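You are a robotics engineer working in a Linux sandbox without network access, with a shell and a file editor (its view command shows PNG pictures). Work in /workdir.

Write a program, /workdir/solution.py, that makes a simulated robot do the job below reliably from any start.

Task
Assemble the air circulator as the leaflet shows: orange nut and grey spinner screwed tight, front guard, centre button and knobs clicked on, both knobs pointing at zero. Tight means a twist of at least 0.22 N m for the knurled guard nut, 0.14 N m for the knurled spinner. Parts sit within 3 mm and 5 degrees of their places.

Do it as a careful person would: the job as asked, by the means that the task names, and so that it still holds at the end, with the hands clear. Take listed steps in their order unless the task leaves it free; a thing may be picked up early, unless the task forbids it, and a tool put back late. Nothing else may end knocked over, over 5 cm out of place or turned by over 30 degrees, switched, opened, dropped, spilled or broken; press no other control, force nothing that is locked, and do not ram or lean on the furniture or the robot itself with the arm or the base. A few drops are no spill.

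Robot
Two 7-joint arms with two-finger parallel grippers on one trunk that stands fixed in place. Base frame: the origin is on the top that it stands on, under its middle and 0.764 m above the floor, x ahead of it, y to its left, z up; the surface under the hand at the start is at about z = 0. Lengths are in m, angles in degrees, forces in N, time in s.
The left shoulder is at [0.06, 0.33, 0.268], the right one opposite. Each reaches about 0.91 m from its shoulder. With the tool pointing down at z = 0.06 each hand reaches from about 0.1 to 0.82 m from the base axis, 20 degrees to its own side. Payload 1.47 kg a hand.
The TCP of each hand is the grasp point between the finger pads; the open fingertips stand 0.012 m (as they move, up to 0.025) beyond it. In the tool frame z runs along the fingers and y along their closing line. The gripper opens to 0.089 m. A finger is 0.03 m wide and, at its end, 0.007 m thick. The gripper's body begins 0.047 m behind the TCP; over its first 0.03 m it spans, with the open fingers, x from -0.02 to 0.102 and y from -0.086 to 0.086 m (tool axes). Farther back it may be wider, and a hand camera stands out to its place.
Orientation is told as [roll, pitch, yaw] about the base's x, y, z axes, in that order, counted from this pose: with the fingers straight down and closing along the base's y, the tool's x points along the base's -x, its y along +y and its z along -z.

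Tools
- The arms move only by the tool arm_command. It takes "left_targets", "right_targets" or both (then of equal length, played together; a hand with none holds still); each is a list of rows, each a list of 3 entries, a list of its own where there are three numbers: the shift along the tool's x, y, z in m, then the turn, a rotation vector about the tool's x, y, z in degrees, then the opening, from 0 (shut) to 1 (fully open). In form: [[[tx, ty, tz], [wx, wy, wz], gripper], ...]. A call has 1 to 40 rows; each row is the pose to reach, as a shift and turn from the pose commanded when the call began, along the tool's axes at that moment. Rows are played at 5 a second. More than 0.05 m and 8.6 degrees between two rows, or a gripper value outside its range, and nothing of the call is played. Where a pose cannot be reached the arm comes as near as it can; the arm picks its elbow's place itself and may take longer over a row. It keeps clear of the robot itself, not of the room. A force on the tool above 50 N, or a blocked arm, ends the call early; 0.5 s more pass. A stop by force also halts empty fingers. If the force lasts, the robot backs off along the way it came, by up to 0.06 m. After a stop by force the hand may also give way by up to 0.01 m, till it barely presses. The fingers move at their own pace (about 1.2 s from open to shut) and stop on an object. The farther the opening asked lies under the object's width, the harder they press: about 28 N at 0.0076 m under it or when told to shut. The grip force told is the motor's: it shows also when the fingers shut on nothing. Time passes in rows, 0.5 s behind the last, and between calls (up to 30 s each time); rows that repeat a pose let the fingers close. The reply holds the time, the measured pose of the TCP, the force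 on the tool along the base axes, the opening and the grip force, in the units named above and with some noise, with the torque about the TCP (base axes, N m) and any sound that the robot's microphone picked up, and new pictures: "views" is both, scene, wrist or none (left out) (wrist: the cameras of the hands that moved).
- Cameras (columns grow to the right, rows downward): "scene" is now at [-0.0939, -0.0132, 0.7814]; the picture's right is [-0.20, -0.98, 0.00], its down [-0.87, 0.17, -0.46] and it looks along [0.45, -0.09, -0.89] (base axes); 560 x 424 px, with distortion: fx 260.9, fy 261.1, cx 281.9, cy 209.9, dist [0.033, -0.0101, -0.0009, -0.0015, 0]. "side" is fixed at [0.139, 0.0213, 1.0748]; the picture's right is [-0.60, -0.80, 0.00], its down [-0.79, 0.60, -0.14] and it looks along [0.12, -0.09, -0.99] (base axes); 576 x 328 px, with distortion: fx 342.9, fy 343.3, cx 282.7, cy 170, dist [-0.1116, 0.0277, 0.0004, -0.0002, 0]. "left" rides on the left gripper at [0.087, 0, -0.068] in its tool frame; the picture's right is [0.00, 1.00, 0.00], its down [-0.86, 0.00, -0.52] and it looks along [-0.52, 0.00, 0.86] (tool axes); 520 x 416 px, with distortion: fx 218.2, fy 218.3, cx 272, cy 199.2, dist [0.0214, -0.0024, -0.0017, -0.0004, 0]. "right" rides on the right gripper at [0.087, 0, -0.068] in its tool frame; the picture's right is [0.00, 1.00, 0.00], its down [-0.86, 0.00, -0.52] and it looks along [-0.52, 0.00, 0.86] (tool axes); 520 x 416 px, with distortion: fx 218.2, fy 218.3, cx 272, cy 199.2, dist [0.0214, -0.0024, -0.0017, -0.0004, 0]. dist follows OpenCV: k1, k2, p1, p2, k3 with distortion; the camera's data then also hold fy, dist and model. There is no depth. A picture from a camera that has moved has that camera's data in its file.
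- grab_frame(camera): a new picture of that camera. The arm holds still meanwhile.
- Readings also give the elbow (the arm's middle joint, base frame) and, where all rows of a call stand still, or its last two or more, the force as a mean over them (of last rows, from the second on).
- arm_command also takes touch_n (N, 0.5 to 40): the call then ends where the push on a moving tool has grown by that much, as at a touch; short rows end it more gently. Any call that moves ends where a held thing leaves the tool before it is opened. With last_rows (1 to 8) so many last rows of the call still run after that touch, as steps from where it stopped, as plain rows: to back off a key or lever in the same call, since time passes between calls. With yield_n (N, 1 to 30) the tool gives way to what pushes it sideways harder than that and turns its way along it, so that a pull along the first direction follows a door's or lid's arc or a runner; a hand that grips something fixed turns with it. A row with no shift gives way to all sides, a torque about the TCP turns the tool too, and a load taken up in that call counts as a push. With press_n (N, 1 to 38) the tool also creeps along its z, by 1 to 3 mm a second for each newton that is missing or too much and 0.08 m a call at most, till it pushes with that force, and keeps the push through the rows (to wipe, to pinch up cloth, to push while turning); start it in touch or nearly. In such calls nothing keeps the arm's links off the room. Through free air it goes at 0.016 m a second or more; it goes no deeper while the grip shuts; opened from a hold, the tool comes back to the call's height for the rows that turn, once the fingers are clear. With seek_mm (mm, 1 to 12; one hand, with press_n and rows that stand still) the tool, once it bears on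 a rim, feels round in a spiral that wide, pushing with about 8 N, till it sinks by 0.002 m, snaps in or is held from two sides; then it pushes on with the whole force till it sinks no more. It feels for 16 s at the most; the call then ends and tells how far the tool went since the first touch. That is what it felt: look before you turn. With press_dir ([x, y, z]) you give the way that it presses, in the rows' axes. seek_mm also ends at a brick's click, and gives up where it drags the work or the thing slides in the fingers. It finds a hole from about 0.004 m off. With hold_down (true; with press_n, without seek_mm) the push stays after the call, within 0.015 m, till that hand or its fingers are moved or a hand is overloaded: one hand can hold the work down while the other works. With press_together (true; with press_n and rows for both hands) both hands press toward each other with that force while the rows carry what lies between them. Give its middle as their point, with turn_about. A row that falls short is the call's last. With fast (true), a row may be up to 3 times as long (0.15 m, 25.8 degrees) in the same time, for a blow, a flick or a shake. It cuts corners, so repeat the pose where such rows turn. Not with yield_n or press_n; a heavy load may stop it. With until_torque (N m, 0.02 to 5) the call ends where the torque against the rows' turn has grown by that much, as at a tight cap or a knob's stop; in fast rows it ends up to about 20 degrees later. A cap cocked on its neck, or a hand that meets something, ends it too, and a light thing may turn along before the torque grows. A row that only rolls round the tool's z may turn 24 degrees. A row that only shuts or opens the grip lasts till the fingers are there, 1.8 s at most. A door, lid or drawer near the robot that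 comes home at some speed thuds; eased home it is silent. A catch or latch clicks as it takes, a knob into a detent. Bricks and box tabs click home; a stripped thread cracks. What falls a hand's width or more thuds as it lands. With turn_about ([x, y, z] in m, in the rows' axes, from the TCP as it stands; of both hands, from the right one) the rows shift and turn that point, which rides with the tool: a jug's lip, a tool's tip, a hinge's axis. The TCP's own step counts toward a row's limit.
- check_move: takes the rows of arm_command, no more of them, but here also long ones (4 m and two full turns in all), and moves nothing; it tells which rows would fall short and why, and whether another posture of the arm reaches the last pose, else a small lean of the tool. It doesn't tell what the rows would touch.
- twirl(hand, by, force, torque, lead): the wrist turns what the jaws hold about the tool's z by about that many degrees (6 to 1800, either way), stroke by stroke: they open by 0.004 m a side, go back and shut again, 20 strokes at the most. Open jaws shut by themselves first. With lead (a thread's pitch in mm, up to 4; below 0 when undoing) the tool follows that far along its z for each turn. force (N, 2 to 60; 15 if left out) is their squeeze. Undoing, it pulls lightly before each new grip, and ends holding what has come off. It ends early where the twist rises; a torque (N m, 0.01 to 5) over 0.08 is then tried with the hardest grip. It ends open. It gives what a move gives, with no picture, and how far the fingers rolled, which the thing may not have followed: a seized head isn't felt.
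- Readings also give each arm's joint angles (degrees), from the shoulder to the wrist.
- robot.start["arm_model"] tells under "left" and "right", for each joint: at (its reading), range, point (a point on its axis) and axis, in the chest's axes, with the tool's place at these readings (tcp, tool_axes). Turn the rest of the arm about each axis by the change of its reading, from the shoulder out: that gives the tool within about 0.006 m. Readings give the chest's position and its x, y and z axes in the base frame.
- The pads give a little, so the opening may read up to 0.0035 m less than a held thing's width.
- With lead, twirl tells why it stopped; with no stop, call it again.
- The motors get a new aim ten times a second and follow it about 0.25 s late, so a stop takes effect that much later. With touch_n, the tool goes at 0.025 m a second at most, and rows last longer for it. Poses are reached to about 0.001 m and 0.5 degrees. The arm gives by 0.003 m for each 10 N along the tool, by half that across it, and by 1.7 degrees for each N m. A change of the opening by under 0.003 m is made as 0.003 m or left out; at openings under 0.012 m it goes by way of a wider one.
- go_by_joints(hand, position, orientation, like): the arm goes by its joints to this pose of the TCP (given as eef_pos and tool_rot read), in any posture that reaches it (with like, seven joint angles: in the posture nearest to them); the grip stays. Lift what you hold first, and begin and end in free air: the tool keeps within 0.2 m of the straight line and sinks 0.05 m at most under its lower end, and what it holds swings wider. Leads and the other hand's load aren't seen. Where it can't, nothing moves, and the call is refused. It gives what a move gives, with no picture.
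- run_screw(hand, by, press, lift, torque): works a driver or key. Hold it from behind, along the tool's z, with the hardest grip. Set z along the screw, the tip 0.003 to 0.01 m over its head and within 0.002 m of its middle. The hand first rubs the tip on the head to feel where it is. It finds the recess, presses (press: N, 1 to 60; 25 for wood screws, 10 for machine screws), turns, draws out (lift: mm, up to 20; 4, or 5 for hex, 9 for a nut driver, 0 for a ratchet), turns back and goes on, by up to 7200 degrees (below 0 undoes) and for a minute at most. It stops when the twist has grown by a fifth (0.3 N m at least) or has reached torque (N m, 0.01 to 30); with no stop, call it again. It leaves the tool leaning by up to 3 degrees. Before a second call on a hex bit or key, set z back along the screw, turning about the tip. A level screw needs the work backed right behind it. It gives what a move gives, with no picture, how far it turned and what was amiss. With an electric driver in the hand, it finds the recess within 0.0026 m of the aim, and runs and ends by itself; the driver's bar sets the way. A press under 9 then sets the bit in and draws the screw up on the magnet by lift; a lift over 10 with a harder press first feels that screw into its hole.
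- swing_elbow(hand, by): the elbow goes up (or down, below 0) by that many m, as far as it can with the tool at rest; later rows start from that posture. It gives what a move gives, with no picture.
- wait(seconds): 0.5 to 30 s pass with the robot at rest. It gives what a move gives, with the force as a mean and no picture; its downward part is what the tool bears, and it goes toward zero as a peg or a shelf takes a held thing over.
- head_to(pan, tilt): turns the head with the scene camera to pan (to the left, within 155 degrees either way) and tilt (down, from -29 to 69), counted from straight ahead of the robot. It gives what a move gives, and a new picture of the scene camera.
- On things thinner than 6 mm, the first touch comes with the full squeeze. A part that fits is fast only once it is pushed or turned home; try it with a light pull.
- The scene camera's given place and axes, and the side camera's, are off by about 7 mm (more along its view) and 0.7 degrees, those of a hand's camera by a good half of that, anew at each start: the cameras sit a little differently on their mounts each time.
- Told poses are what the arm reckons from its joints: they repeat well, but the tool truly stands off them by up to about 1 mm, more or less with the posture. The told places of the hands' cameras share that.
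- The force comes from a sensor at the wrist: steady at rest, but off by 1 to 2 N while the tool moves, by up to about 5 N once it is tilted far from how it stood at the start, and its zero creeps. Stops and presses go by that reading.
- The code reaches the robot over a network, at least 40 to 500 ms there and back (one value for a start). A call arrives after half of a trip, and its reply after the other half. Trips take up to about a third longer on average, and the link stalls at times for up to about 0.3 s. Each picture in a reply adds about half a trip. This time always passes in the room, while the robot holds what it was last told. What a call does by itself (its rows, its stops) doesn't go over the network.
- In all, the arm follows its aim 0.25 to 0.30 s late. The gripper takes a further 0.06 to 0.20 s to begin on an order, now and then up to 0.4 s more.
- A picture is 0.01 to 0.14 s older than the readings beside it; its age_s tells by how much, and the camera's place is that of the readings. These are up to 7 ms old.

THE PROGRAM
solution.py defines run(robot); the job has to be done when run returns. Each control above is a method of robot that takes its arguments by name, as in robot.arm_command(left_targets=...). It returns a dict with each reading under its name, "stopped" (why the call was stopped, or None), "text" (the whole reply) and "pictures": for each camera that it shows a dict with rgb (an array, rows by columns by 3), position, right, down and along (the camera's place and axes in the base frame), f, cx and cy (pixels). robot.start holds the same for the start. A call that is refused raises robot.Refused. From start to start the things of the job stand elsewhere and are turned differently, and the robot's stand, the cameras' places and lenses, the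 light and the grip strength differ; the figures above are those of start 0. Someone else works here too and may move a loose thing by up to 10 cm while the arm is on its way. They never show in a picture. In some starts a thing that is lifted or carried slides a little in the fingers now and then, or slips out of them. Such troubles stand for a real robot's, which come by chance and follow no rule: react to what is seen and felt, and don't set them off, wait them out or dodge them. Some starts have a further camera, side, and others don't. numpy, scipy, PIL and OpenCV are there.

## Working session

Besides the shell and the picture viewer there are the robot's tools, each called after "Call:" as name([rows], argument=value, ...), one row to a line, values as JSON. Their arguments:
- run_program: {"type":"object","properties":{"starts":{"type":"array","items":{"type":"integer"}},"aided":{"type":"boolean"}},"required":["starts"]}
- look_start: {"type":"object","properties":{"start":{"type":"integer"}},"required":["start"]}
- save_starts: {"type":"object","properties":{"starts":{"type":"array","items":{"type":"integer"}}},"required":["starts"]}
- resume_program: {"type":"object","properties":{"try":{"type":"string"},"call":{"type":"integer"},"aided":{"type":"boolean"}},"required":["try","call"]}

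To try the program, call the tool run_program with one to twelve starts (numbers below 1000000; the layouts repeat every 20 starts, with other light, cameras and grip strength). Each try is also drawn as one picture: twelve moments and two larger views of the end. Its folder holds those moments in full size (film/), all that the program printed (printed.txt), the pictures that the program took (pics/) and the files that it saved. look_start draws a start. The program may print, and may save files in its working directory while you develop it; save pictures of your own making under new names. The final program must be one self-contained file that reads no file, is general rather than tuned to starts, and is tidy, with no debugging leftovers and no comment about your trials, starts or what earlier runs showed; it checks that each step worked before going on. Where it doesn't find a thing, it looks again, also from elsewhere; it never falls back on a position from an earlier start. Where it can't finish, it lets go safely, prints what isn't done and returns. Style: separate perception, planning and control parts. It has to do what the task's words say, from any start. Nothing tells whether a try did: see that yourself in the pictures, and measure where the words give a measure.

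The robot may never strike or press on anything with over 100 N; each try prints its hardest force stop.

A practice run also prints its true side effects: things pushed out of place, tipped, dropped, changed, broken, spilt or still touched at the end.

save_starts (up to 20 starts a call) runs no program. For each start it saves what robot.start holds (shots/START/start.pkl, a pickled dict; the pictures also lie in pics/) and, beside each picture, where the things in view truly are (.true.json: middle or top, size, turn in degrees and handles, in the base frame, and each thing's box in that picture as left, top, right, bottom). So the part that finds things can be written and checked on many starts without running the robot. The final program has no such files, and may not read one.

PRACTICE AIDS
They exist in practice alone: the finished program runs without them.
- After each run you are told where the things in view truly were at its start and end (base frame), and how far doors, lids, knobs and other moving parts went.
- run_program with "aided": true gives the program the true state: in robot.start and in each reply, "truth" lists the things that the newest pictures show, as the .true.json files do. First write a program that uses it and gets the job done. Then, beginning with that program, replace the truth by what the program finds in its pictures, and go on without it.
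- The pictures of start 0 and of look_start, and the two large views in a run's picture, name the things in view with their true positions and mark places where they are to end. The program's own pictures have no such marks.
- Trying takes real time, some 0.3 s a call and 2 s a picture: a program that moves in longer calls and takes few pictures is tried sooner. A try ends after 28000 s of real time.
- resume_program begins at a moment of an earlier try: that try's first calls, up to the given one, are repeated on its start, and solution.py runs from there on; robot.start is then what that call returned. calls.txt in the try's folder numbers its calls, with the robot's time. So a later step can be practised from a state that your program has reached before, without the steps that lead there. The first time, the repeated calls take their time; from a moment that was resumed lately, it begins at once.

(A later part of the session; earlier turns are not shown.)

```bash
cd /workdir; cat src/40_kinematics.py src/42_scene.py src/44_planner.py
```

```text
# ---------------------------------------------------------------------------------------------
# Planning
# ---------------------------------------------------------------------------------------------

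class Arm:
    """One arm's kinematics, in the posture with the elbow above the line to the tool."""

    FREE = [0, 1, 3, 4, 5, 6]
    MARGIN = np.array([10.0, 6.0, 10.0, 6.0, 25.0, 10.0, 25.0])

    def __init__(self, start, side):
        model = start["arm_model"][side]
        chest, origin = np.array(start["chest axes"]).T, np.array(start["chest position"])
        self.side = side
        self.reading = np.array(model["at"])
        self.limits = np.array(model["range"])
        self.points = np.array(model["point"]) @ chest.T + origin
        self.hinges = np.array(model["axis"]) @ chest.T
        self.hinges /= np.linalg.norm(self.hinges, axis=1, keepdims=True)
        self.tcp = chest @ model["tcp"] + origin
        self.tool = chest @ np.array(model["tool_axes"]).T
        self.base = at_height(self.points[0], 0.0)

    def azimuth(self, point):
        return bearing(point - self.base)

    def radius(self, point):
        return level_distance(point, self.base)

    def roll(self, pose):
        """The tool's heading, counted from the direction in which the arm reaches out."""
        return wrap(pose.heading - self.azimuth(pose.position))

    def path(self, start, goal, step=0.03, turn=15.0):
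        """Poses from start to goal on a way round the arm's base; the wrist stays within its range."""
        first, last = (np.array([self.azimuth(pose.position), self.radius(pose.position), pose.position[2],
                                 self.roll(pose), pose.lean]) for pose in (start, goal))
        swing, reach, rise, roll, lean = last - first
        length = np.linalg.norm([np.radians(swing) * max(first[1], last[1]), reach, rise])
        count = int(np.ceil(max(length / step, np.hypot(swing + roll, lean) / turn, 1.0)))
        return [Pose(self.base + radius * unit(azimuth) + z * UP, azimuth + roll, lean)
                for azimuth, radius, z, roll, lean in np.linspace(first, last, count + 1)[1:]]

    def parking(self):
        azimuth = 80.0 * np.sign(self.base[1])
        return Pose(self.base + 0.36 * unit(azimuth) + 0.42 * UP, azimuth)

    def forward(self, joints):
        count = len(joints)
        turn, shift = np.tile(np.eye(3), (count, 1, 1)), np.zeros((count, 3))
        points, hinges = [], []
        for index, (point, hinge) in enumerate(zip(self.points, self.hinges)):
            points.append(turn @ point + shift)
            hinges.append(turn @ hinge)
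            angles = np.radians(joints[:, index] - self.reading[index])
            step = Rotation.from_rotvec(angles[:, None] * hinge).as_matrix()
            shift = shift + np.einsum("nij,nj->ni", turn, point - step @ point)
            turn = turn @ step
        return turn @ self.tcp + shift, turn @ self.tool, np.stack(points, 1), np.stack(hinges, 1)

    def solve(self, poses):
        """Joint angles for each pose, and whether they reach it well inside the joints' ranges."""
        positions = np.array([pose.position for pose in poses])
        axes = np.array([pose.axes for pose in poses])
        joints = np.tile([0.0, 0.0, 0.0, 110.0, 0.0, 70.0, 0.0], (len(poses), 1))
        joints[:, 0] = [np.sign(self.hinges[0, 2]) * self.azimuth(p) for p in positions]
        wrist_sense = np.sign(self.forward(joints[:1])[3][0, 6, 2])
        joints[:, 6] = [wrist_sense * self.roll(pose) for pose in poses]
        for _ in range(25):
            tcp, tool, points, hinges = self.forward(joints)
            turn = Rotation.from_matrix(axes @ tool.transpose(0, 2, 1)).as_rotvec()
            error = np.hstack([positions - tcp, 0.3 * turn])
            rates = np.concatenate([np.cross(hinges, tcp[:, None] - points), 0.3 * hinges], 2)
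            rates = rates[:, self.FREE]
            normal = rates @ rates.transpose(0, 2, 1) + 1e-4 * np.eye(6)
            step = np.degrees(np.linalg.solve(normal, rates @ error[:, :, None]))[:, :, 0]
            joints[:, self.FREE] += step / np.maximum(1.0, np.abs(step).max(1, keepdims=True) / 20.0)
        inside = (joints > self.limits[:, 0] + self.MARGIN) & (joints < self.limits[:, 1] - self.MARGIN)
        return joints, inside.all(1) & (np.linalg.norm(error, axis=1) < 5e-4)


@dataclass(frozen=True)
class Solid:
    """An upright obstacle: a rectangle widened by a radius, between two heights; it may be a tube."""
    area: Area
    radius: float
    bottom: float
    top: float
    bore: float = -1.0

    def level_gap(self, points):
        outside = np.maximum(np.abs(self.area.place.to_local(points)[..., :2]) - self.area.half, 0.0)
        return np.sqrt(outside[..., 0] ** 2 + outside[..., 1] ** 2) - self.radius

    def distance(self, points):
        gap = self.level_gap(points)
        level = np.maximum(np.maximum(gap, self.bore - self.radius - gap), 0.0)
        upright = np.maximum(np.maximum(points[..., 2] - self.top, self.bottom - points[..., 2]), 0.0)
        return np.sqrt(level ** 2 + upright ** 2)


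def cylinders(part, foot):
    return [Solid(around(foot, 0.0), radius, foot[2] + bottom, foot[2] + top, *bore)
            for radius, bottom, top, *bore in part.body]


def block(place, xs, ys, top):
    middle = Place(place.to_base(np.array([np.mean(xs), np.mean(ys), 0.0])), place.yaw)
    return Solid(Area(middle, np.abs([xs[1] - xs[0], ys[1] - ys[0]]) / 2), 0.0, -1.0, place.position[2] + top)


@dataclass(eq=False)
class Item:
    """One piece of the kit: where it goes in the stand's frame, and where it lies until then."""
    part: Part
    socket: np.ndarray
    place: Place = None
    turns: float = 0.0    # how far it is screwed on
    mounted: bool = False


class Scene:
    """What is known of the workplace."""

    def __init__(self):
        self.board = None
        self.stand = None
        self.held = None    # the item that was grasped last
        self.items = [Item(KNOB, pin) for pin in PINS] + [
            Item(part, np.zeros(3)) for part in (REAR_GUARD, NUT, ROTOR, SPINNER, FRONT_GUARD, BUTTON)]

    def loose(self):
        return [item for item in self.items if not item.mounted]

    def due(self, item):
        return item is self.loose()[0]

    def target(self, item, height):
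        return self.stand.to_base(item.socket + height * UP)

    def on_socket(self, item):
        return level_distance(item.place.position, self.target(item, 0.0)) < 0.005

    @property
    def deck(self):
        middle = np.array([(STAND_BACK + STAND_FRONT) / 2, 0.0, STAND_DECK])
        return Area(Place(self.stand.to_base(middle), self.stand.yaw), np.array([STAND_FRONT - middle[0], STAND_SIDE]))

    def ground(self, point):
        """The height of the surface under a point."""
        return max([0.0] + [area.place.position[2] for area in (self.board, self.deck) if area.inset(point) > 0.0])

    def solids(self, without=None, ahead=False):
        """The obstacles; with ahead, also the parts that will be on the stand before this item's turn."""
        solids = cylinders(STAND, self.stand.position) + [
            block(self.stand, (STAND_BACK, STAND_FRONT), (-STAND_SIDE, STAND_SIDE), STAND_DECK),
            block(self.stand, (-0.022, 0.022), (-0.058, 0.058), 0.080)]
        for item in self.items:
            if item is without:
                ahead = False
                continue
            if item.mounted or ahead:
                solids += cylinders(item.part, self.target(item, item.part.seat))
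            if not item.mounted and item.place is not None:
                solids += cylinders(item.part, item.place.position)
        return solids + self.surroundings()

    def surroundings(self):
        """Room left for what stands round the board: the leaflet behind it, tools at its ends."""
        place, (depth, length) = self.board.place, self.board.half
        behind = [block(place, (depth + gap, 1.0), (-1.5, 1.5), top)
                  for gap, top in ((0.01, 0.07), (0.05, 0.16), (0.10, 0.27))]
        beside = [block(place, (-depth, 1.0), (side * (length + gap), side * 1.5), top)
                  for gap, top in ((0.02, 0.07), (0.15, 0.24)) for side in (-1, 1)]
        return behind + beside

    def stand_outlines(self):
        """The edges that show of the stand and of what is on it, in the stand's frame."""
        plate_edge, boss_edge = STAND.outlines
        cover = STAND.hull()
        outlines = [replace(plate_edge, cover=cover[cover[:, 2] > STAND_DECK]), boss_edge]
        for item in self.items:
            if item.mounted:
                part = item.part
                if part is REAR_GUARD:
                    outlines = [boss_edge]
                elif part is not KNOB:
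                    outlines = [edge for edge in outlines if edge.points[:, 0].max() > part.radius]
                outlines += [edge.shifted(item.socket + part.seat * UP) for edge in part.outlines if not edge.hole]
        return outlines

    @property
    def guarded(self):
        """Whether the rear guard is on, which hides the stand's foot."""
        return any(item.mounted and item.part is REAR_GUARD for item in self.items)


@dataclass(frozen=True)
class Grip:
    """How an upright part sits in the hand; foot runs from the TCP to its foot, x along the heading."""
    part: Part
    lean: float
    foot: np.ndarray
    turn: float = 0.0    # the part's yaw, counted from the heading

    @classmethod
    def nominal(cls, part, lean, side):
        fingers = Pose(np.zeros(3), 0.0, lean).axes @ [0.005 * np.sign(lean), 0.0, fingertip(part.width)]
        height = part.tips + 0.010 * abs(np.sin(np.radians(lean)))
        return cls(part, lean, fingers + [0.0, side * part.rim_grip, -height])

    def taken(self, pose, place):
        """The grip that comes about with the hand in this pose; the jaws centre the part between them."""
        along, _, height = about_z(-pose.heading) @ (place.position - pose.position)
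        return replace(self, lean=pose.lean, foot=np.array([along, self.foot[1], height]),
                       turn=wrap(place.yaw - pose.heading))

    def pose(self, foot, heading):
        return Pose(foot - about_z(heading) @ self.foot, heading, self.lean)

    def place(self, pose):
        return Place(pose.position + about_z(pose.heading) @ self.foot, pose.heading + self.turn)

    def points(self):
        """The part's hull, in the tool frame."""
        return (self.part.hull() + self.foot) @ Pose(np.zeros(3), 0.0, self.lean).axes


@dataclass(frozen=True)
class Plan:
    arm: Arm
    grip: Grip
    pick_heading: float
    put_heading: float
    cost: float


def hand_points(opening, grip=None):
    points = [block_points(faces, 0.016) for faces in finger_blocks(opening) + BODY_BLOCKS[1:]]
    return np.vstack(points + ([] if grip is None else [grip.points()]))


def clearance(poses, points, solids, shifts=np.zeros((1, 1, 3)), enough=0.025):
    """For each pose, and over these shifts of it, the least distance from tool points to solids."""
    cloud = np.array([pose.position + points @ pose.axes.T for pose in poses])[:, None] + shifts[:, :, None]
    cloud = cloud.reshape(len(poses), -1, 3)
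    room = np.full(len(poses), enough)
    middle = cloud.mean((0, 1))
    spread = np.linalg.norm((cloud - middle)[..., :2], axis=2).max()
    heights = cloud[..., 2].min(0)
    for solid in solids:
        if solid.level_gap(middle) < spread + enough:
            room = np.minimum(room, solid.distance(cloud[:, heights < solid.top + enough]).min(1, initial=enough))
    return room


class Planner:
    """Chooses the hand, the grip and the headings with which a part is taken and put."""

    HEADINGS = np.arange(0.0, 360.0, 10.0)
    LEANS = (0.0, 7.0, -7.0, 13.0, -13.0, 19.0, -19.0, 26.0, -26.0)
    APPROACH = np.array([0.0, 0.025, 0.06, 0.10])

    def __init__(self, arms, scene):
        self.arms, self.scene = arms, scene

    def reachable(self, arm, poses):
        other = next(other for other in self.arms if other is not arm)
        cameras = [pose.position + 0.1 * pose.axes[:, 0] for pose in poses]
        apart = [other.radius(pose.position) > 0.25 and other.radius(camera) > 0.19 and arm.radius(camera) > 0.14
                 for pose, camera in zip(poses, cameras)]
        return arm.solve(poses)[1] & apart

    def costs(self, arm, poses, opening, solids, along_tool):
        """What speaks against each pose and the way to it; infinite where it cannot be used."""
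        ways = np.array([-pose.axes[:, 2] if along_tool else UP for pose in poses])
        above = [pose.shifted(self.APPROACH[-1] * way) for pose, way in zip(poses, ways)]
        usable = np.flatnonzero(self.reachable(arm, poses + above).reshape(2, -1).all(0))
        costs = np.full(len(poses), np.inf)
        if len(usable):
            points = hand_points(opening)
            lowest = poses[0].position[2] + (points @ poses[0].axes[2]).min()
            room = clearance([poses[k] for k in usable], points, [solid for solid in solids if solid.top > lowest],
                             ways[usable, None] * self.APPROACH[:, None])
            roll = np.array([arm.roll(poses[k]) for k in usable])
            stretch = max(arm.radius(poses[0].position) - 0.5, 0.0)
            cost = 3.0 * ramp(room, 0.02, 0.0) ** 2 + 0.2 * (roll / 90.0) ** 2 + 8.0 * stretch
            costs[usable] = np.where(room > 0.003, cost, np.inf)
        return costs

    def transfer(self, item, start, goal, turn, solids, goal_solids, leans):
        """The best way to bring a part from start to goal; turn fixes how far it has to turn."""
        part, best = item.part, None
        for lean in leans:
            burden = 0.0 if lean == 0 else 0.6 + abs(lean) / 15.0
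            if best is not None and best.cost <= burden:
                break
            for arm in self.arms:
                for side in (1.0, -1.0) if part.rim_grip else (0.0,):
                    grip = Grip.nominal(part, lean, side)
                    put_headings = self.HEADINGS + (turn or 0.0)
                    picks = self.costs(arm, [grip.pose(start, h) for h in self.HEADINGS], part.opening, solids, True)
                    if np.isinf(picks).all():
                        continue
                    puts = self.costs(arm, [grip.pose(goal, h) for h in put_headings],
                                      part.width + 0.016, goal_solids, False)
                    pick, put = (picks.argmin(), puts.argmin()) if turn is None else [(picks + puts).argmin()] * 2
                    cost = burden + picks[pick] + puts[put]
                    if cost < (np.inf if best is None else best.cost):
                        best = Plan(arm, grip, self.HEADINGS[pick], put_headings[put], cost)
        return best

    def mounting(self, item, place=None):
        """The plan that takes an item from its place to the stand as it will be by its turn, or None."""
        place, part = place or item.place, item.part
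        solids = self.scene.solids(item, ahead=True)
        turn = wrap(self.scene.stand.yaw - place.yaw) if part is KNOB else None
        return self.transfer(item, place.position, self.scene.target(item, part.seat), turn, solids, solids,
                             self.LEANS[:1] if part.lead else self.LEANS)

    def free_spots(self, item, near):
        """Spots on the board with room for the part and the fingers, the handiest first."""
        part, scene = item.part, self.scene
        spots = scene.board.grown(-part.radius - 0.02).grid(0.01).reshape(-1, 3)
        room = np.min([solid.level_gap(spots) for solid in scene.solids(item, ahead=True)], 0) - part.radius
        from_bases = np.min([np.linalg.norm((spots - arm.base)[:, :2], axis=1) for arm in self.arms], 0)
        from_shaft = np.linalg.norm(spots - scene.stand.position, axis=1)
        cost = (np.linalg.norm(spots - at_height(near, BOARD_TOP), axis=1) + 0.4 * ramp(room, 0.04, 0.0)
                + 1.0 * ramp(from_bases, 0.25, 0.19) + 0.5 * ramp(from_shaft, 0.18, 0.12))
        chosen = []
        for index in np.argsort(cost):
            if room[index] > 0.008 and all(level_distance(spots[index], spot) > 0.035 for spot in chosen):
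                chosen.append(spots[index])
                if len(chosen) == 5:
                    break
        return chosen

    def relocation(self, item):
        """A plan and a spot to put an awkwardly lying item where it can be mounted from, or None."""
        solids, options = self.scene.solids(item), []
        for spot in self.free_spots(item, item.place.position):
            plan = self.transfer(item, item.place.position, spot, None, solids, solids, self.LEANS)
            if plan is None:
                continue
            onward = self.mounting(item, Place(spot, item.place.yaw + plan.put_heading - plan.pick_heading))
            options.append((10.0 if onward is None else onward.cost, plan, spot))
            if options[-1][0] < 1.2:
                break
        return min(options, key=lambda option: option[0], default=None)

    def setting_down(self, arm, grip, item):
        """A free spot on the board for a held item, and the hand's heading there."""
        solids, options = self.scene.solids(item), []
        for spot in self.free_spots(item, item.place.position) + self.free_spots(item, arm.base + 0.3 * unit(0.0)):
            costs = self.costs(arm, [grip.pose(spot, h) for h in self.HEADINGS], item.part.width + 0.016, solids, False)
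            options.append((costs.min(), spot, self.HEADINGS[costs.argmin()]))
            if costs.min() < 1.0:
                break
        return min(options, key=lambda option: option[0])[1:]

    def push(self, arm, item, heading):
        """A pose, near this heading, in which the shut fingertips bear on the middle of an item's top."""
        top, solids = self.scene.target(item, item.part.rests + item.part.click_top), self.scene.solids(item)
        for lean in self.LEANS:
            lowest_edge = np.array([0.013 * np.sign(lean), 0.0, fingertip(0.0)])
            poses = [Pose(top, heading + turn, lean) for turn in self.HEADINGS]
            poses = [pose.shifted(-pose.axes @ lowest_edge) for pose in poses]
            costs = self.costs(arm, poses, 0.0, solids, False) + np.abs(wrap(self.HEADINGS)) / 60.0
            if np.isfinite(costs.min()):
                return poses[costs.argmin()]
        return None

    def transit_height(self, poses, points, solids):
        """The lowest height of the TCP at which it passes through these poses clear of everything."""
        for z in np.arange(min(poses[0].position[2], poses[-1].position[2]), 0.42, 0.015):
            if clearance([pose.at(z) for pose in poses], points, solids).min() > 0.024:
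                return z
        return 0.42

    def viewpoint(self, arm, point, roll):
        """A pose over this point, or as near to it as the arm gets upright."""
        azimuth = arm.azimuth(point)
        shifts = sorted(np.arange(-0.3, 0.31, 0.02), key=abs)
        poses = [Pose(point + shift * unit(azimuth), azimuth + roll) for shift in shifts]
        fine = self.reachable(arm, poses) & [0.22 < arm.radius(pose.position) < 0.58 for pose in poses]
        return poses[fine.argmax()]
```

```bash
cd /workdir; cat src/50_hand.py src/52_workplace.py
```

```text
# ---------------------------------------------------------------------------------------------
# Control
# ---------------------------------------------------------------------------------------------

class Trouble(Exception):
    """A step did not work out."""


class Refusal(Trouble):
    """The robot would not make a move."""


class Knock(Trouble):
    """A hand ran into something."""


class Hand:
    """One arm with its gripper and its camera."""

    def __init__(self, robot, arm):
        self.robot, self.arm, self.side = robot, arm, arm.side
        self.reading = robot.start
        self.opening = FULL_OPENING     # as commanded
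        self.grip = None                # how it holds what it holds
        self.mount = np.zeros(6)        # correction of the camera's place
        self.wood = None
        self.sounds = ""
        self.loaded = False

    def read(self, name):
        return np.array(self.reading[f"{self.side}_{name}"])

    @property
    def position(self):
        return self.read("eef_pos")

    @property
    def axes(self):
        return Rotation.from_euler("xyz", self.read("tool_rot"), degrees=True).as_matrix() @ FINGERS_DOWN

    @property
    def pose(self):
        camera_side = self.axes[:, 0]
        return Pose(self.position, bearing(camera_side), float(np.degrees(np.arcsin(-camera_side[2]))))

    @property
    def gap(self):
        return float(self.read("finger_gap"))

    def call(self, tool, may_stop=False, **arguments):
        """Uses one of the robot's tools; tells whether it stopped early, where it may."""
        try:
            self.reading = getattr(self.robot, tool)(**arguments)
        except self.robot.Refused as refused:
            raise Refusal(f"the {self.side} arm refused a move: {refused}") from refused
        self.sounds += " ".join(line for line in self.reading["text"].splitlines() if line.startswith("heard"))
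        stopped = self.reading["stopped"] or ""
        emptied = "left the tool" in stopped
        if self.grip is not None and (emptied or self.gap < 0.2 * self.grip.part.width):
            lost, self.grip = self.grip.part, None
            raise Trouble(f"the {lost.name} slipped out of the fingers")
        if stopped and not emptied and not may_stop:
            raise Knock(f"the {self.side} hand was {stopped}")
        return bool(stopped)

    def look(self):
        view = View(self.robot.grab_frame(camera=self.side)["pictures"][self.side], self.mount, self.wood)
        self.wood = view.wood
        for faces in finger_blocks(self.gap):
            view.hide(self.position + block_points(faces) @ self.axes.T)
        return view

    def rest(self, seconds=0.5):
        self.call("wait", seconds=seconds)

    def rows(self, goal, step):
        shift = self.axes.T @ (goal.position - self.position)
        turn = Rotation.from_matrix(self.axes.T @ goal.axes).as_rotvec(degrees=True)
        count = int(np.ceil(max(np.linalg.norm(shift) / step, np.linalg.norm(turn) / 8.0, 1.0)))
        return [(share * shift, share * turn) for share in np.arange(1, count + 1) / count]

    def play(self, rows, **options):
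        targets = [[list(map(float, shift)), list(map(float, turn)), self.opening / FULL_OPENING]
                   for shift, turn in rows]
        return self.call("arm_command", **{f"{self.side}_targets": targets}, **options)

    def stay(self, count=1, **options):
        return self.play([(np.zeros(3), np.zeros(3))] * count, **options)

    def open(self, opening):
        self.grip, self.opening = None, min(opening, FULL_OPENING)
        self.stay()

    def shut(self):
        self.opening = 0.0
        self.stay()

    def miss(self, goal):
        """How far the tool is from a pose; a degree counts as a millimetre."""
        turn = Rotation.from_matrix(self.axes.T @ goal.axes).magnitude()
        return max(np.linalg.norm(goal.position - self.position), 0.001 * np.degrees(turn))

    def move(self, goal, within=0.003, step=0.025):
        """Goes straight to a pose, and corrects till it is there."""
        for _ in range(3):
            if self.miss(goal) <= within:
                return
            self.play(self.rows(goal, step)[:40])
        if self.miss(goal) > max(within, 0.004):
            raise Trouble(f"the {self.side} hand cannot get to where it is needed")

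    def swing(self, goal):
        """Goes round the arm's base to a pose, by its joints, so that the elbow stays up."""
        for pose in self.arm.path(self.pose, goal, 0.15, 80.0):
            joints, reached = self.arm.solve([pose])
            orientation = Rotation.from_matrix(pose.axes @ FINGERS_DOWN).as_euler("xyz", degrees=True)
            if reached[0]:
                with suppress(Refusal):
                    self.call("go_by_joints", hand=self.side, position=pose.position.tolist(),
                              orientation=orientation.tolist(), like=joints[0].tolist())
                    continue
            for between in self.arm.path(self.pose, pose, 0.15, 40.0):
                self.play(self.rows(between, 0.04))

    def feel(self, goal, way=-UP, step=0.002, force=3.0):
        """Lines up with a pose, then goes slowly this way toward it; tells whether it touched something."""
        shift, turn = self.rows(goal, 1.0)[-1]
        way = self.axes.T @ way
        left = np.linspace(shift @ way, 0.0, int(np.clip(shift @ way / step, 1, 40)) + 1)[1:]
        return self.play([(shift - distance * way, turn) for distance in left], touch_n=force, may_stop=True)

    def bear_on(self, goal):
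        """Goes down onto something at this pose and at once a little farther, since a light thing wanders under a bare touch."""
        self.play(self.rows(goal.shifted(-0.003 * UP), 0.004), may_stop=True)

    def press(self, force):
        """Pushes straight down, giving way sideways."""
        self.stay(8, press_n=force, yield_n=1.0, press_dir=(-self.axes[2]).tolist(), may_stop=True)
        self.loaded = force > 1.0

    def settle(self, force):
        """Pushes till the tool sinks no more."""
        for _ in range(5):
            before = self.position[2]
            self.press(force)
            if before - self.position[2] < 0.0004:
                return

    def ease(self):
        """Takes off the load of a push, so that the tool does not spring when it comes free."""
        if self.loaded:
            self.press(1.0)

    def press_till_click(self, forces, beyond=0):
        """Pushes harder and harder, then beyond that by some millimetres; tells whether it clicked."""
        for force in forces:
            if "snap" not in self.sounds:
                self.press(force)
        for _ in range(beyond):
            if "snap" not in self.sounds and not self.reading["stopped"]:
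                self.play([(-0.001 * self.axes[2], np.zeros(3))] * 2, may_stop=True)
        self.ease()
        return "snap" in self.sounds

    def twirl(self, turns, lead, torque):
        """Screws on by up to so many turns; tells how many it made and whether the twist rose."""
        stopped = self.call("twirl", hand=self.side, by=360.0 * max(turns, -5.0), force=25.0, lead=lead,
                            torque=torque, may_stop=True)
        self.opening = self.gap
        return self.reading["fingers rolled"] / 360.0, stopped

    def twist(self):
        """The torque about the upright that the tool bears: the mean of the last reading and a new one."""
        last = self.read("moment")[2]
        self.rest()
        return float(last + self.read("moment")[2]) / 2


class Workplace:
    """Moves the hands clear of things, and keeps the scene up to date by looking."""

    def __init__(self, robot):
        self.robot = robot
        self.hands = [Hand(robot, Arm(robot.start, side)) for side in ("left", "right")]
        self.working = self.hands[0]
        self.scene = Scene()
        self.planner = Planner([hand.arm for hand in self.hands], self.scene)

    def travel(self, hand, goal):
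        """Goes up, across and down to a pose."""
        height = 0.32
        if self.scene.stand is not None:
            solids = self.scene.solids(self.scene.held if hand.grip else None)
            height = self.planner.transit_height([hand.pose] + hand.arm.path(hand.pose, goal),
                                                 hand_points(max(hand.opening, hand.gap), hand.grip), solids)
        hand.move(hand.pose.at(max(height, hand.position[2])), within=0.005, step=0.04)
        hand.swing(goal.at(max(height, goal.position[2])))
        hand.move(goal)

    def park(self, hand):
        if hand.miss(hand.arm.parking()) > 0.02:
            self.travel(hand, hand.arm.parking())

    def use(self, arm):
        """The hand of this arm, with the other one out of its way."""
        chosen, other = self.hands if self.hands[0].arm is arm else self.hands[::-1]
        self.park(other)
        self.working = chosen
        return chosen

    def look_from(self, hand, point, roll):
        self.use(hand.arm)
        self.travel(hand, self.planner.viewpoint(hand.arm, point, roll))
        return hand.look()

    def overview(self):
        """Finds the board and the stand roughly, with the head."""
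        for hand in self.hands:
            self.park(hand)
        for pan, tilt in ((0.0, 62.0), (-25.0, 58.0), (25.0, 58.0), (0.0, 48.0)):
            view = View(self.robot.head_to(pan=pan, tilt=tilt)["pictures"]["scene"])
            board = find_board([view])
            found = search([view], STAND, board, least=0.3) if board else []
            if found:
                self.scene.board = replace(board, half=np.maximum(board.half, BOARD_HALF))
                self.scene.stand = replace(found[0], yaw=stand_bearing([view], found[0].position))
                return
        raise Trouble("the motor stand is nowhere to be seen")

    def calibrate(self, hand):
        """Finds how the hand's camera sits, from views of the stand from all sides."""
        views = []
        for roll, aside, z in ((-80, 0.08, 0.27), (-130, 0.0, 0.2), (-40, 0.0, 0.2),
                               (40, 0.0, 0.2), (130, 0.0, 0.2), (80, -0.08, 0.27)):
            middle = self.scene.stand.to_base(np.array([-0.03, 0.0, z]))
            views.append(self.look_from(hand, middle + aside * unit(hand.arm.azimuth(middle) + 90.0), roll))
            if len(views) == 1:
                for found in recognise(views[0], STAND, around(self.scene.stand.position, 0.12), height=0.004):
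                    self.scene.stand = replace(found, position=at_height(found.position, BOARD_TOP))
        stand = fit(views, STAND.outlines, self.scene.stand, yaw=3.0, mount=hand.mount)
        if stand.quality < 0.55:
            hand.mount[:] = 0.0
            return False
        self.scene.stand = stand
        return True

    def board_view(self, hand, ahead, aside, roll):
        point = self.scene.board.place.to_base(np.array([ahead, aside * np.sign(hand.arm.base[1]), 0.32]))
        return self.look_from(hand, point, wrap(self.scene.board.place.yaw + roll - hand.arm.azimuth(point)))

    def prepare(self):
        """Gets to know the cameras and the place of everything."""
        self.overview()
        views = []
        for hand in self.hands:
            if not any(self.calibrate(hand) for _ in range(3)):
                raise Trouble("the motor stand does not show clearly")
            views.append(self.board_view(hand, 0.05, 0.19, 0.0))
        board = find_board(views)
        if board is not None and np.allclose(board.half, BOARD_HALF, atol=0.03):
            self.scene.board = board
        self.identify(views)
        self.survey()

    def sighting(self, views, item, areas):
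        """The best place in these areas at which the views show a part like this item and no other item."""
        scene, part = self.scene, item.part
        others = [scene.target(other, 0.0) if other.mounted else other.place.position for other in scene.items
                  if other.part is part and other is not item and other.place is not None]
        found = [place for view in views for area in areas for place in recognise(view, part, area, 2)
                 if place.position[2] > scene.ground(place.position) - 0.002
                 and all(level_distance(place.position, other) > part.radius for other in others)]
        best = max(found, key=lambda place: place.quality, default=None)
        return best and replace(best, yaw=scene.board.place.yaw)

    def identify(self, views):
        """Gives the loose items whose places are not known those that show on the board in these views."""
        for item in self.scene.loose():
            item.place = item.place or self.sighting(views, item, [self.scene.board])

    def tour(self):
        """Views of the board from more and more sides."""
        for spot in ((0.05, 0.19, 0.0), (0.0, 0.27, 60.0), (0.0, 0.10, -60.0), (-0.04, 0.25, -70.0), (0.08, 0.08, 50.0)):
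            for hand in sorted(self.hands, key=lambda hand: hand.miss(hand.arm.parking()), reverse=True):
                yield self.board_view(hand, *spot)

    def survey(self):
        """Looks on till every loose item is found."""
        views = self.tour()
        while unseen := [item for item in self.scene.loose() if item.place is None]:
            view = next(views, None)
            if view is None:
                raise Trouble(f"the {unseen[0].part.name} is nowhere to be seen")
            self.identify([view])

    def find(self, hand, item, last):
        """Looks for an item round the point where it was last, then all over the board."""
        scene = self.scene
        areas = [scene.board, scene.deck, around(scene.target(item, item.part.rests), 0.006),
                 around(at_height(last, 0.0), 0.25)]
        near = (self.look_from(hand, at_height(last, np.clip(last[2] + 0.1, 0.2, 0.28)), roll) for roll in (0.0, 90.0, -90.0))
        for view in chain(near, self.tour()):
            place = self.sighting([view], item, areas)
            if place is not None:
                item.place = place
                return
        raise Trouble(f"the {item.part.name} is nowhere to be seen")

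    def locate(self, hand, item):
        """Measures where a loose item is, from where the hand stands."""
        view, part = hand.look(), item.part
        place = fit([view], part.outlines, pull_in(view, part.outlines, item.place, 0.006))
        if place.quality < 0.5:
            place = self.sighting([view], item, [around(item.place.position, 0.13)])
            if place is None or self.scene.ground(place.position) != self.scene.ground(item.place.position):
                raise Trouble(f"the {part.name} is not where it was")
        yaw = pointer_bearing(view, place.position) if part is KNOB else item.place.yaw
        if yaw is None:
            raise Trouble("the knob's pointer does not show")
        return replace(place, yaw=yaw)

    def stand_in(self, view, radius):
        """The stand as this view shows it, no farther than radius from where it was."""
        scene, outlines = self.scene, self.scene.stand_outlines()
        guess = pull_in(view, outlines, scene.stand, radius)
        if radius > 0.05 and not scene.guarded:
            guess = next(iter(recognise(view, STAND, around(scene.stand.position, radius))), guess)
        stand = fit([view], outlines, guess, yaw=1e-3 if scene.guarded else 3.0)
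        return replace(stand, position=at_height(stand.position, BOARD_TOP), tilt=0.0)

    def inspect_stand(self, hand):
        """Measures where the stand is, and so that all on it sits right: from where the hand is, or from above."""
        above = at_height(self.scene.stand.position, 0.28)
        for view in chain([hand.look()], (self.look_from(hand, above, roll) for roll in (0.0, 90.0, -90.0))):
            if hand.grip is not None:
                view.hide(hand.position + hand.grip.points() @ hand.axes.T)
            for radius in (0.004, 0.12):
                stand = self.stand_in(view, radius)
                if stand.quality > 0.42:
                    self.scene.stand = stand
                    return
        raise Trouble("the motor stand does not show as it should")

    def shows_seated(self, view, item):
        """Whether the item's colours or its outlines show on its seat."""
        seat = Place(self.scene.target(item, item.part.seat))
        outlines = [outline for outline in item.part.outlines if not outline.hole]
        return bool(search([view], item.part, around(seat.position, 0.004), least=0.75)
                    or fit([view], outlines, pull_in(view, outlines, seat, 0.003)).quality > 0.4)
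```

```bash
cd /workdir; cat src/60_job.py dev/hooks.py dev/lib.py dev/v.py dev/v2.py dev/ed.py
```

```text
# ---------------------------------------------------------------------------------------------
# The job
# ---------------------------------------------------------------------------------------------

class Moved(Trouble):
    """A part is not where the plan had it, but its new place is known."""


class Assembly:
    """Takes the parts from the board and fastens them on the stand, in the leaflet's order."""

    # Where a part is tried on its place, as distances and angles from the hand's heading.
    TRIALS = [(0.0, 0)] + [(0.002, angle) for angle in (0, 180, 60, 240, 120, 300)] + [
        (0.004, angle) for angle in (0, 180, 36, 216, 144, 324, 72, 252, 108, 288)]

    def __init__(self, robot):
        self.place = Workplace(robot)
        self.scene, self.planner = self.place.scene, self.place.planner
        self.faults = []

    def run(self):
        self.place.prepare()
        for index, item in enumerate(self.scene.items):
            if item.part is REAR_GUARD:
                for later in self.scene.items[index + 1:]:
                    self.persist(self.make_handy, later)
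            self.persist(self.mount, item)

    def withdraw(self):
        """Sets down what is held, and takes the hands away."""
        with suppress(Trouble):
            self.free(self.place.working)
        for hand in self.place.hands:
            with suppress(Trouble):
                self.place.park(hand)

    def persist(self, step, item):
        """Does a step, and starts it afresh after a mishap."""
        mishap, knocks = None, 0
        for _ in range(10):
            try:
                if mishap is not None:
                    self.recover(item, mishap)
                    mishap = None
                return item.mounted or step(item)
            except Trouble as trouble:
                print(f"Trying again: {trouble}.")
                if mishap is None and not isinstance(trouble, Moved):
                    mishap = self.place.working.position
                knocks += isinstance(trouble, Knock)
                if knocks > 1:
                    break
        raise Trouble(f"the {item.part.name} could not be mounted")

    def recover(self, item, mishap):
        """Gets the hand free after a mishap at this point, and finds out how things stand now."""
        hand = self.place.working
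        held = hand.grip is not None
        self.free(hand)
        view = self.place.look_from(hand, at_height(self.scene.stand.position, 0.25), 0.0)
        if not held and item.part.lies_loose and self.scene.due(item):
            item.mounted = self.place.shows_seated(view, item)
        self.place.inspect_stand(hand)
        if not held and not item.mounted:
            self.place.find(hand, item, mishap)

    def free(self, hand):
        """Leaves the hand empty and in free air, whatever it was doing."""
        hand.ease()
        if hand.grip is not None:
            item = self.scene.held
            self.put_down(hand, item, *self.planner.setting_down(hand.arm, hand.grip, item))
        elif not hand.opening:
            hand.open(hand.gap + 0.012)

    def make_handy(self, item):
        """Moves an item that lies awkwardly to a better spot; returns the plan to mount it."""
        for _ in range(3):
            plan = self.planner.mounting(item)
            if plan is not None and (plan.cost < 2.5 or self.scene.on_socket(item)):
                break
            option = self.planner.relocation(item)
            if option is None or plan is not None and option[0] > plan.cost - 0.7:
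                break
            _, move, spot = option
            hand = self.grasp(item, move)
            if self.lift(hand, item):
                self.put_down(hand, item, spot, move.put_heading)
        return plan

    def grasp(self, item, plan):
        """Brings a hand to an item and closes it on it; returns that hand."""
        hand, part, planned = self.place.use(plan.arm), item.part, item.place
        hand.open(part.opening)
        self.place.travel(hand, plan.grip.pose(planned.position, plan.pick_heading).backed(0.10))
        for looks in range(1, 7):
            before, item.place = item.place, self.place.locate(hand, item)
            if (level_distance(item.place.position, planned.position) > 0.008
                    or abs(wrap(item.place.yaw - planned.yaw)) > 12.0):
                raise Moved(f"the {part.name} has moved")
            if looks > 1 and level_distance(item.place.position, before.position) < 0.0015:
                break
            hand.move(plan.grip.pose(item.place.position, plan.pick_heading).backed(0.035))
        self.close_on(hand, item, plan.grip, plan.pick_heading)
        return hand

    def close_on(self, hand, item, grip, heading):
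        part, pose = item.part, grip.pose(item.place.position, heading)
        hand.move(pose.backed(0.035))
        if hand.feel(pose, pose.axes[:, 2], step=0.004) and hand.miss(pose) > 0.002:
            raise Trouble(f"the fingers came down on something at the {part.name}")
        hand.shut()
        if not max(0.001, part.width - 0.004) < hand.gap < part.width + 0.004:
            raise Trouble(f"the fingers did not close on the {part.name}")
        hand.grip, self.scene.held = grip.taken(hand.pose, item.place), item

    def lift(self, hand, item):
        """Takes the grasped item up; lets it go instead where a light pull shows that it is fast on the stand."""
        part, start, rise = item.part, hand.pose, 0.012
        if self.scene.on_socket(item):
            if hand.feel(start.shifted(0.006 * UP), UP):
                hand.move(start, within=0.001)
                self.let_go(hand, part)
                return False
            rise += part.meets - part.rests
        hand.move(start.shifted(rise * UP))
        hand.move(hand.pose.backed(0.06))
        return True

    def let_go(self, hand, part):
        hand.ease()
        hand.open(part.width + 0.016)
        hand.move(hand.pose.shifted(0.04 * UP), step=0.015)

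    def put_down(self, hand, item, spot, heading):
        pose = hand.grip.pose(spot, heading)
        self.place.travel(hand, pose.shifted(0.015 * UP))
        hand.feel(pose.shifted(-0.005 * UP))
        place = hand.grip.place(hand.pose)
        item.place = replace(place, position=at_height(place.position, spot[2]))
        self.let_go(hand, item.part)

    def mount(self, item):
        part, plan = item.part, self.make_handy(item)
        if plan is None:
            raise Trouble(f"no hand can bring the {part.name} to the stand")
        hand = self.place.use(plan.arm)
        self.place.travel(hand, plan.grip.pose(self.scene.target(item, max(part.meets + 0.04, 0.16)), plan.put_heading))
        self.place.inspect_stand(hand)
        self.grasp(item, plan)
        if self.lift(hand, item):
            heading = self.scene.stand.yaw - hand.grip.turn if part is KNOB else plan.put_heading
            self.place.travel(hand, hand.grip.pose(self.scene.target(item, part.meets + 0.014), heading))
            if part not in (KNOB, REAR_GUARD, FRONT_GUARD):
                self.place.inspect_stand(hand)
            self.put_on(hand, item, heading)
            if part.click_top:
                self.click(hand, item, plan.grip)
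            elif part.lies_loose:
                self.let_go(hand, part)
        if part.lead:
            self.screw(hand, item)
        if part is KNOB and abs(self.pointer_error(hand, item)) > 5.0:
            self.faults.append("a knob is fast but does not point at zero")
        hand.move(hand.pose.at(max(hand.position[2], 0.2)))
        if part.lies_loose and not self.place.shows_seated(hand.look(), item):
            raise Trouble(f"the {part.name} is not on its place")
        item.mounted = True
        with suppress(Trouble):
            self.place.inspect_stand(hand)

    def put_on(self, hand, item, heading):
        """Lowers the held part till it rests on its place, feeling round for the way in.

        It may have slid in the fingers, so a first touch beside the way in tells the height to get below.
        """
        part = item.part
        deepest = hand.grip.pose(self.scene.target(item, part.rests - 0.009), heading)

        def touch(distance, angle):
            goal = deepest.shifted(distance * unit(heading + angle))
            hand.move(goal.at(hand.position[2] - 0.005))
            if not hand.feel(goal):
                raise Trouble(f"the {part.name} met nothing where its place should be")
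            return hand.position[2]

        hand.sounds, item.turns = "", 0.0
        rim = touch(0.0055, 90.0)
        for trial in self.TRIALS:
            hand.move(hand.pose.at(max(hand.position[2], rim) + 0.010))
            rim = max(rim, touch(*trial))
            hand.settle(3.0 if part.rim_grip else 7.0)
            if hand.position[2] < min(rim - 0.004, deepest.position[2] + 0.02):
                return
            hand.ease()
        raise Trouble(f"the {part.name} does not go onto its place")

    def click(self, hand, item, grip):
        """Pushes a part home: first in the grip, then from above with the shut fingers."""
        part = item.part
        clicked = hand.press_till_click(np.arange(10.0, part.grip_push + 1.0, 7.0))
        self.let_go(hand, part)
        if clicked:
            return
        if part is KNOB:
            self.aim(hand, item, grip)
        push = self.planner.push(hand.arm, item, hand.pose.heading)
        if push is None:
            raise Trouble(f"the fingers cannot get at the {part.name} to push it")
        hand.shut()
        self.place.travel(hand, push.shifted(0.010 * UP))
        hand.bear_on(push)
        clicked = hand.press_till_click((17.0, 24.0, 31.0, 38.0), beyond=3)
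        hand.move(hand.pose.shifted(0.03 * UP))
        if not clicked:
            raise Trouble(f"the {part.name} did not click")

    def pointer_error(self, hand, item):
        """Looks at the knob under the hand; tells how far it would have to turn to point at zero."""
        hand.move(hand.pose.at(0.17))
        item.place = self.place.locate(hand, item)
        self.place.inspect_stand(hand)
        return wrap(self.scene.stand.yaw - item.place.yaw)

    def aim(self, hand, item, grip):
        """Turns a knob that sits loose on its pin to zero; once it has clicked, it turns no more."""
        item.place, pose = Place(self.scene.target(item, KNOB.rests)), hand.pose
        for _ in range(6):
            error = self.pointer_error(hand, item)
            if not self.scene.on_socket(item) or abs(error) > 25.0:
                break
            if abs(error) < 2.2:
                return
            self.place.travel(hand, pose)
            self.close_on(hand, item, grip, pose.heading)
            hand.move(hand.grip.pose(hand.grip.place(hand.pose).position, hand.pose.heading + error), within=0.0007)
            self.let_go(hand, KNOB)
        raise Trouble("the knob does not sit on its pin pointing at zero")

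    def screw(self, hand, item):
        """Runs a nut down its thread and tightens it; one that binds on the way is undone."""
        part, tight = item.part, False
        needed = 1000.0 * (part.rests - part.seat) / part.lead
        level = Grip.nominal(part, 0.0, 0.0).pose(self.scene.target(item, part.seat + 0.0025), 0.0).position[2]
        hand.ease()
        hand.open(part.width + 0.012)
        for _ in range(int(needed) + 7):
            hand.move(Pose(at_height(hand.position, level), hand.pose.heading), within=0.001)
            turns, stiff = hand.twirl(1.0, part.lead, 0.07)
            item.turns += turns
            tight = stiff and self.tighten(hand, item)
            if tight:
                break
        if item.turns < needed - 2.5:
            hand.twirl(-item.turns - 2.0, -part.lead, part.twist)
            hand.open(part.width + 0.016)
            item.turns = 0.0
            raise Trouble(f"the {part.name} binds on its thread")
        hand.move(hand.pose.shifted(0.04 * UP), step=0.015)
        if not tight:
            raise Trouble(f"the {part.name} does not get tight")

    def tighten(self, hand, item):
        """Turns a nut on in small steps, with a push that keeps the stand still; tells whether it got tight.

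        It is tight at the full twist, or where it bears most of that again and again.
        """
        part, shares, tight = item.part, [], False
        hand.move(Pose(hand.position, hand.arm.azimuth(hand.position) + 30.0))
        zero = hand.twist()
        hand.shut()
        hand.press(6.0)
        while not tight and len(shares) < 40:
            hand.play([(np.zeros(3), np.array([0.0, 0.0, 2.0]))] * 2)
            item.turns += 2.0 / 360.0
            shares.append((hand.twist() - zero) / part.twist)
            tight = shares[-1] > 1.0 or sum(share > 0.8 for share in shares) > 6
        hand.ease()
        hand.open(part.width + 0.016)
        return tight


def run(robot):
    assembly = Assembly(robot)
    try:
        assembly.run()
    except Trouble as trouble:
        print(f"Stopped: {trouble}.")
    assembly.withdraw()
    undone = assembly.faults + [f"the {item.part.name} is not mounted" for item in assembly.scene.loose()]
    print(f"Not done: {'; '.join(undone)}." if undone else "The air circulator is assembled.")


# ---- development hooks ----
import pickle, sys, time, traceback
np.set_printoptions(precision=4, suppress=True, linewidth=220)
_LOG = open('log.txt', 'w'); _N = [0, 0]; _CUR = {}
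def log(*a): print(*a, file=_LOG, flush=True)
_print = print
def print(*a, **k):
    _print(*a, **k)
    if 'file' not in k: log('>>>', *a)
def _where():
    f = sys._getframe(2); names = []
    while f:
        n = f.f_code.co_name
        if n in ('grasp', 'lift', 'find', 'free', 'shows_seated', 'look_at_stand', 'put_down', 'put_on', 'click', 'screw', 'mount', 'calibrate', 'inspect_stand', 'locate', 'board_view', 'park', 'travel', 'let_go', 'recover', 'feel', 'press', 'ease', 'held_change', 'check', 'shift_stand', 'tighten', 'push_home', 'verify', 'aim', 'close_on', 'bear_on', 'pointer_error'): names.append(n)
        if 'item' in f.f_locals and hasattr(f.f_locals['item'], 'part') and 'item' not in _CUR: _CUR['item'] = f.f_locals['item']
        f = f.f_back
    it = _CUR.pop('item', None)
    return (it.part.name.split()[0] if it else '-'), '.'.join(names[::-1][-3:])
_call = Hand.call
def call(self, tool, may_stop=False, **kw):
    w = _where(); _N[0] += 1
    try: return _call(self, tool, may_stop, **kw)
    except Refusal as e:
        log('   REFUSED', tool, e); raise
    finally:
        r = self.reading; rows = kw.get(self.side + '_targets')
        extra = [l[:110] for l in r['text'].split('\n') if not l.startswith(('clock', 'left_', 'right_', 'chest', 'head pan', 'left joints', 'right joints', 'taken', 'truth', 'stops so far'))]
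        p = self.pose
        log(f"{r['clock']:6.1f} {self.side[0]} {w[0]}:{w[1]} {tool[:6]}{len(rows) if rows else ''}", kw.get('press_n', ''), p.position, f"h{p.heading:.1f} l{p.lean:.1f} F{self.read('contact_force').round(1)} Mz{self.read('moment')[2]} g{self.gap} q3 {self.read('joint angles')[2]:.0f}", *extra)
Hand.call = call
class _Spy:
    def __init__(s, robot): s.r = robot; s.last = None
    def __getattr__(s, k): return getattr(s.r, k)
    def grab_frame(s, **kw): s.last = s.r.grab_frame(**kw); return s.last
_look = Hand.look
def look(self):
    v = _look(self); w = _where(); _N[1] += 1
    d = dict(v.picture); d.update(hand=self.side, tcp=self.position, axes=self.axes, gap=self.gap, truth=self.robot.last.get('truth'), mount=self.mount.copy(),
                                  grip=None if self.grip is None else (self.grip.part.name, self.grip.lean, self.grip.foot, self.grip.turn), wood=v.wood)
    sc = _JOB[0].scene
    d['scene'] = dict(stand=(sc.stand.position, sc.stand.yaw), items=[(i.part.name, None if i.place is None else (i.place.position, i.place.yaw), i.mounted) for i in sc.items])
    name = f'{_N[1]:03d}_{w[0]}_{w[1].split(".")[-1]}.pkl'; pickle.dump(d, open(name, 'wb')); v.truth = d['truth']; _CUR['view'] = v
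    t = ''
    if self.grip is not None and d['truth']:
        T = _truth(v, self.grip.part, self.grip.place(self.pose).position)
        if T: t = f'held est-true {(self.grip.place(self.pose).position - T.position) * 1e3} tilt {T.tilt} yaw {wrap(self.grip.place(self.pose).yaw - T.yaw):.1f}'
    log('       look', name, t); return v
Hand.look = look
_KEY = {'stand': 'motor', 'knob': 'knob', 'rear guard': 'rear fan', 'guard nut': 'nut', 'rotor': 'rotor', 'spinner': 'spinner', 'front guard': 'front fan', 'centre button': 'button'}
def _truth(v, part, near):
    out = []
    for t in v.truth or []:
        if _KEY[part.name] in t['name']:
            y = t['yaw'] + 90; c = np.array(t['centre'])
            if part.name == 'stand': c = c + 0.038 * unit(y)
            if part.name == 'rotor': c = c + about_z(y) @ [0.0031, 0.0037, 0]
            out.append(Place(at_height(c, t['foot_top_z'][0]), y, t['tilt']))
    return min(out, key=lambda p: level_distance(p.position, near), default=None)
def _report(tag, part, p):
    if p is None: return log('       ', tag, 'NONE')
    T = _truth(_CUR['view'], part, p.position)
    log('       ', tag, p.position, f'yaw {p.yaw:.1f} q{p.quality:.2f}', f'err {((p.position - T.position) * 1e3).round(1)} {wrap(p.yaw - T.yaw):.1f} tilt {T.tilt}' if T else '')
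def _wrap(cls, name, after):
    f = getattr(cls, name)
    def g(self, *a, **k):
        r = f(self, *a, **k); after(self, r, *a); return r
    g.__name__ = name; setattr(cls, name, g)
_wrap(Workplace, 'locate', lambda s, r, hand, item, *a: _report('locate', item.part, r))
_wrap(Workplace, 'inspect_stand', lambda s, r, *a: _report('stand', STAND, s.scene.stand))
_wrap(Workplace, 'find', lambda s, r, hand, item, *a: _report('found', item.part, item.place))
_wrap(Workplace, 'shows_seated', lambda s, r, *a: log('        seated', r))
_wrap(Workplace, 'calibrate', lambda s, r, hand: (_report('calibrated', STAND, s.scene.stand), log('        mount', hand.mount, r)))
_wrap(Workplace, 'identify', lambda s, r, *a: log('        items', [(i.part.name[:5], None if i.place is None else (i.place.position[:2].round(3).tolist(), round(i.place.quality, 2))) for i in s.scene.loose()], s.scene.board))
def _plan(p): return None if p is None else f'{p.arm.side} lean {p.grip.lean} pick {p.pick_heading:.0f} put {p.put_heading:.0f} cost {p.cost:.1f}'
_wrap(Assembly, 'make_handy', lambda s, r, item: log('        PLAN', item.part.name, _plan(r)))
_wrap(Planner, 'relocation', lambda s, r, item: log('        RELOC', item.part.name, r and (round(r[0], 1), _plan(r[1]), r[2])))
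_put_on = Assembly.put_on
def put_on(self, hand, item, heading):
    if item.part in (KNOB, FRONT_GUARD): hand.look()
    return _put_on(self, hand, item, heading)
Assembly.put_on = put_on
_wrap(Assembly, 'close_on', lambda s, r, hand, *a: hand.look())
_JOB = []
_init = Assembly.__init__
def init(self, robot): _JOB.append(self); _init(self, robot)
Assembly.__init__ = init
_run = run
def run(robot):
    t0 = time.process_time(); t1 = time.time()
    try: _run(_Spy(robot))
    except Exception: log(traceback.format_exc()); raise
    finally: _print('cpu %.0f real %.0f calls %d looks %d' % (time.process_time() - t0, time.time() - t1, *_N))
import pickle,glob,sys,time,json,os
for _f in sorted(glob.glob('/workdir/src/*.py')): exec(compile(open(_f).read(),_f,'exec'))
sys.path.insert(0,'/workdir/dev'); from crop import grid as tile
np.set_printoptions(precision=2,suppress=True,linewidth=200)
def load(f,mount=np.zeros(6)):
    d=pickle.load(open(f,'rb')); v=View(d,mount); v.d=d
    if d.get('hand'):
        for b in finger_blocks(d['gap']): v.hide(d['tcp']+block_points(b)@d['axes'].T)
    return v
KEY={'stand':'motor','knob':'knob','rear guard':'rear fan','guard nut':'nut','rotor':'rotor','spinner':'spinner','front guard':'front fan','centre button':'button'}
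def truths(v,part):
    out=[]
    for t in v.d['truth']:
        if KEY[part.name] in t['name']:
            y=t['yaw']+90; c=np.array(t['centre'])
            if part.name=='stand': c=c+0.038*unit(y)
            if part.name=='rotor': c=c+about_z(y)@[0.0031,0.0037,0]
            out.append(Place(at_height(c,t['foot_top_z'][0]),y))
    return sorted(out,key=lambda p:np.linalg.norm(p.position-v.d['tcp']))
def show(v,outs,place,scale=3,pad=12,size=380):
    im=cv2.resize(np.ascontiguousarray((v.picture['rgb']*(0.5+0.5*v.clear[...,None])).astype(np.uint8)[:,:,::-1]),None,fx=scale,fy=scale,interpolation=cv2.INTER_CUBIC); allp=[]
    for o in outs:
        _,px,_=contour(v,o,place); allp.append(px); e=trace(v,o,place,1.5)
        for u in (px+.5)*scale-.5: cv2.circle(im,tuple(np.round(u).astype(int)),2,(0,0,255),-1)
        for u in (e[1]+.5)*scale-.5: cv2.circle(im,tuple(np.round(u).astype(int)),2,(0,255,0),-1)
    a=np.vstack(allp); c=(a.max(0)+a.min(0))/2*scale; h=((a.max(0)-a.min(0)).max()/2+pad)*scale
    s=size/(2*h); return cv2.warpAffine(im,np.array([[s,0,size/2-s*c[0]],[0,s,size/2-s*c[1]]]),(size,size))
ALL=(STAND,KNOB,REAR_GUARD,NUT,ROTOR,SPINNER,FRONT_GUARD,BUTTON)
def scene_from(d):
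    sc=Scene(); sc.stand=Place(*d['scene']['stand'])
    for it,(n,p,m) in zip(sc.items,d['scene']['items']): it.mounted=m; it.place=None if p is None else Place(*p)
    return sc
def grip_from(d):
    name,lean,foot,turn=d['grip']; return Grip([p for p in ALL if p.name==name][0],lean,foot,turn)
exec(open('dev/lib.py').read())
# usage: v.py rundir pattern... : tiles of the saved looks
d=sys.argv[1]; ims=[]
for pat in sys.argv[2:]:
    for f in sorted(glob.glob(f'{d}/{pat}*.pkl')):
        im=np.ascontiguousarray(pickle.load(open(f,'rb'))['rgb'][:,:,::-1]); cv2.putText(im,os.path.basename(f)[:-4],(3,14),0,0.5,(0,255,255),1); ims.append(im)
tile(ims,min(3,len(ims)),'v/a.png')
exec(open('dev/lib.py').read())
# usage: v2.py start:prefix ... : crops round the held part
ims=[]
for a in sys.argv[1:]:
    s,p=a.split(':'); f=sorted(glob.glob(f'runs/*_start{s}/{p}*.pkl'))[-1]
    v=load(f); v.remount(v.d['mount']); g=grip_from(v.d)
    pts=v.project(v.d['tcp']+g.points()@v.d['axes'].T); pts=np.clip(pts,0,[520,416])
    c=(pts.max(0)+pts.min(0))/2; h=(pts.max(0)-pts.min(0)).max()/2+22; size=330; k=size/(2*h)
    im=cv2.warpAffine(np.ascontiguousarray(v.picture['rgb'][:,:,::-1]),np.array([[k,0,size/2-k*c[0]],[0,k,size/2-k*c[1]]]),(size,size),flags=cv2.INTER_CUBIC)
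    cv2.putText(im,s+' '+os.path.basename(f)[:-4],(3,14),0,0.45,(0,255,255),1); ims.append(im)
tile(ims,min(4,len(ims)),'v/a.png')
def sub(p,*pairs):
    p='/workdir/src/'+p if '/' not in p else p
    s=open(p).read()
    for a,b in pairs:
        assert a in s,(p,a); s=s.replace(a,b)
    open(p,'w').write(s)
def cut(p,start,end,new):
    p='/workdir/src/'+p if '/' not in p else p
    s=open(p).read(); a=s.index(start); b=s.index(end,a+1) if end else len(s); open(p,'w').write(s[:a]+new+s[b:])
```

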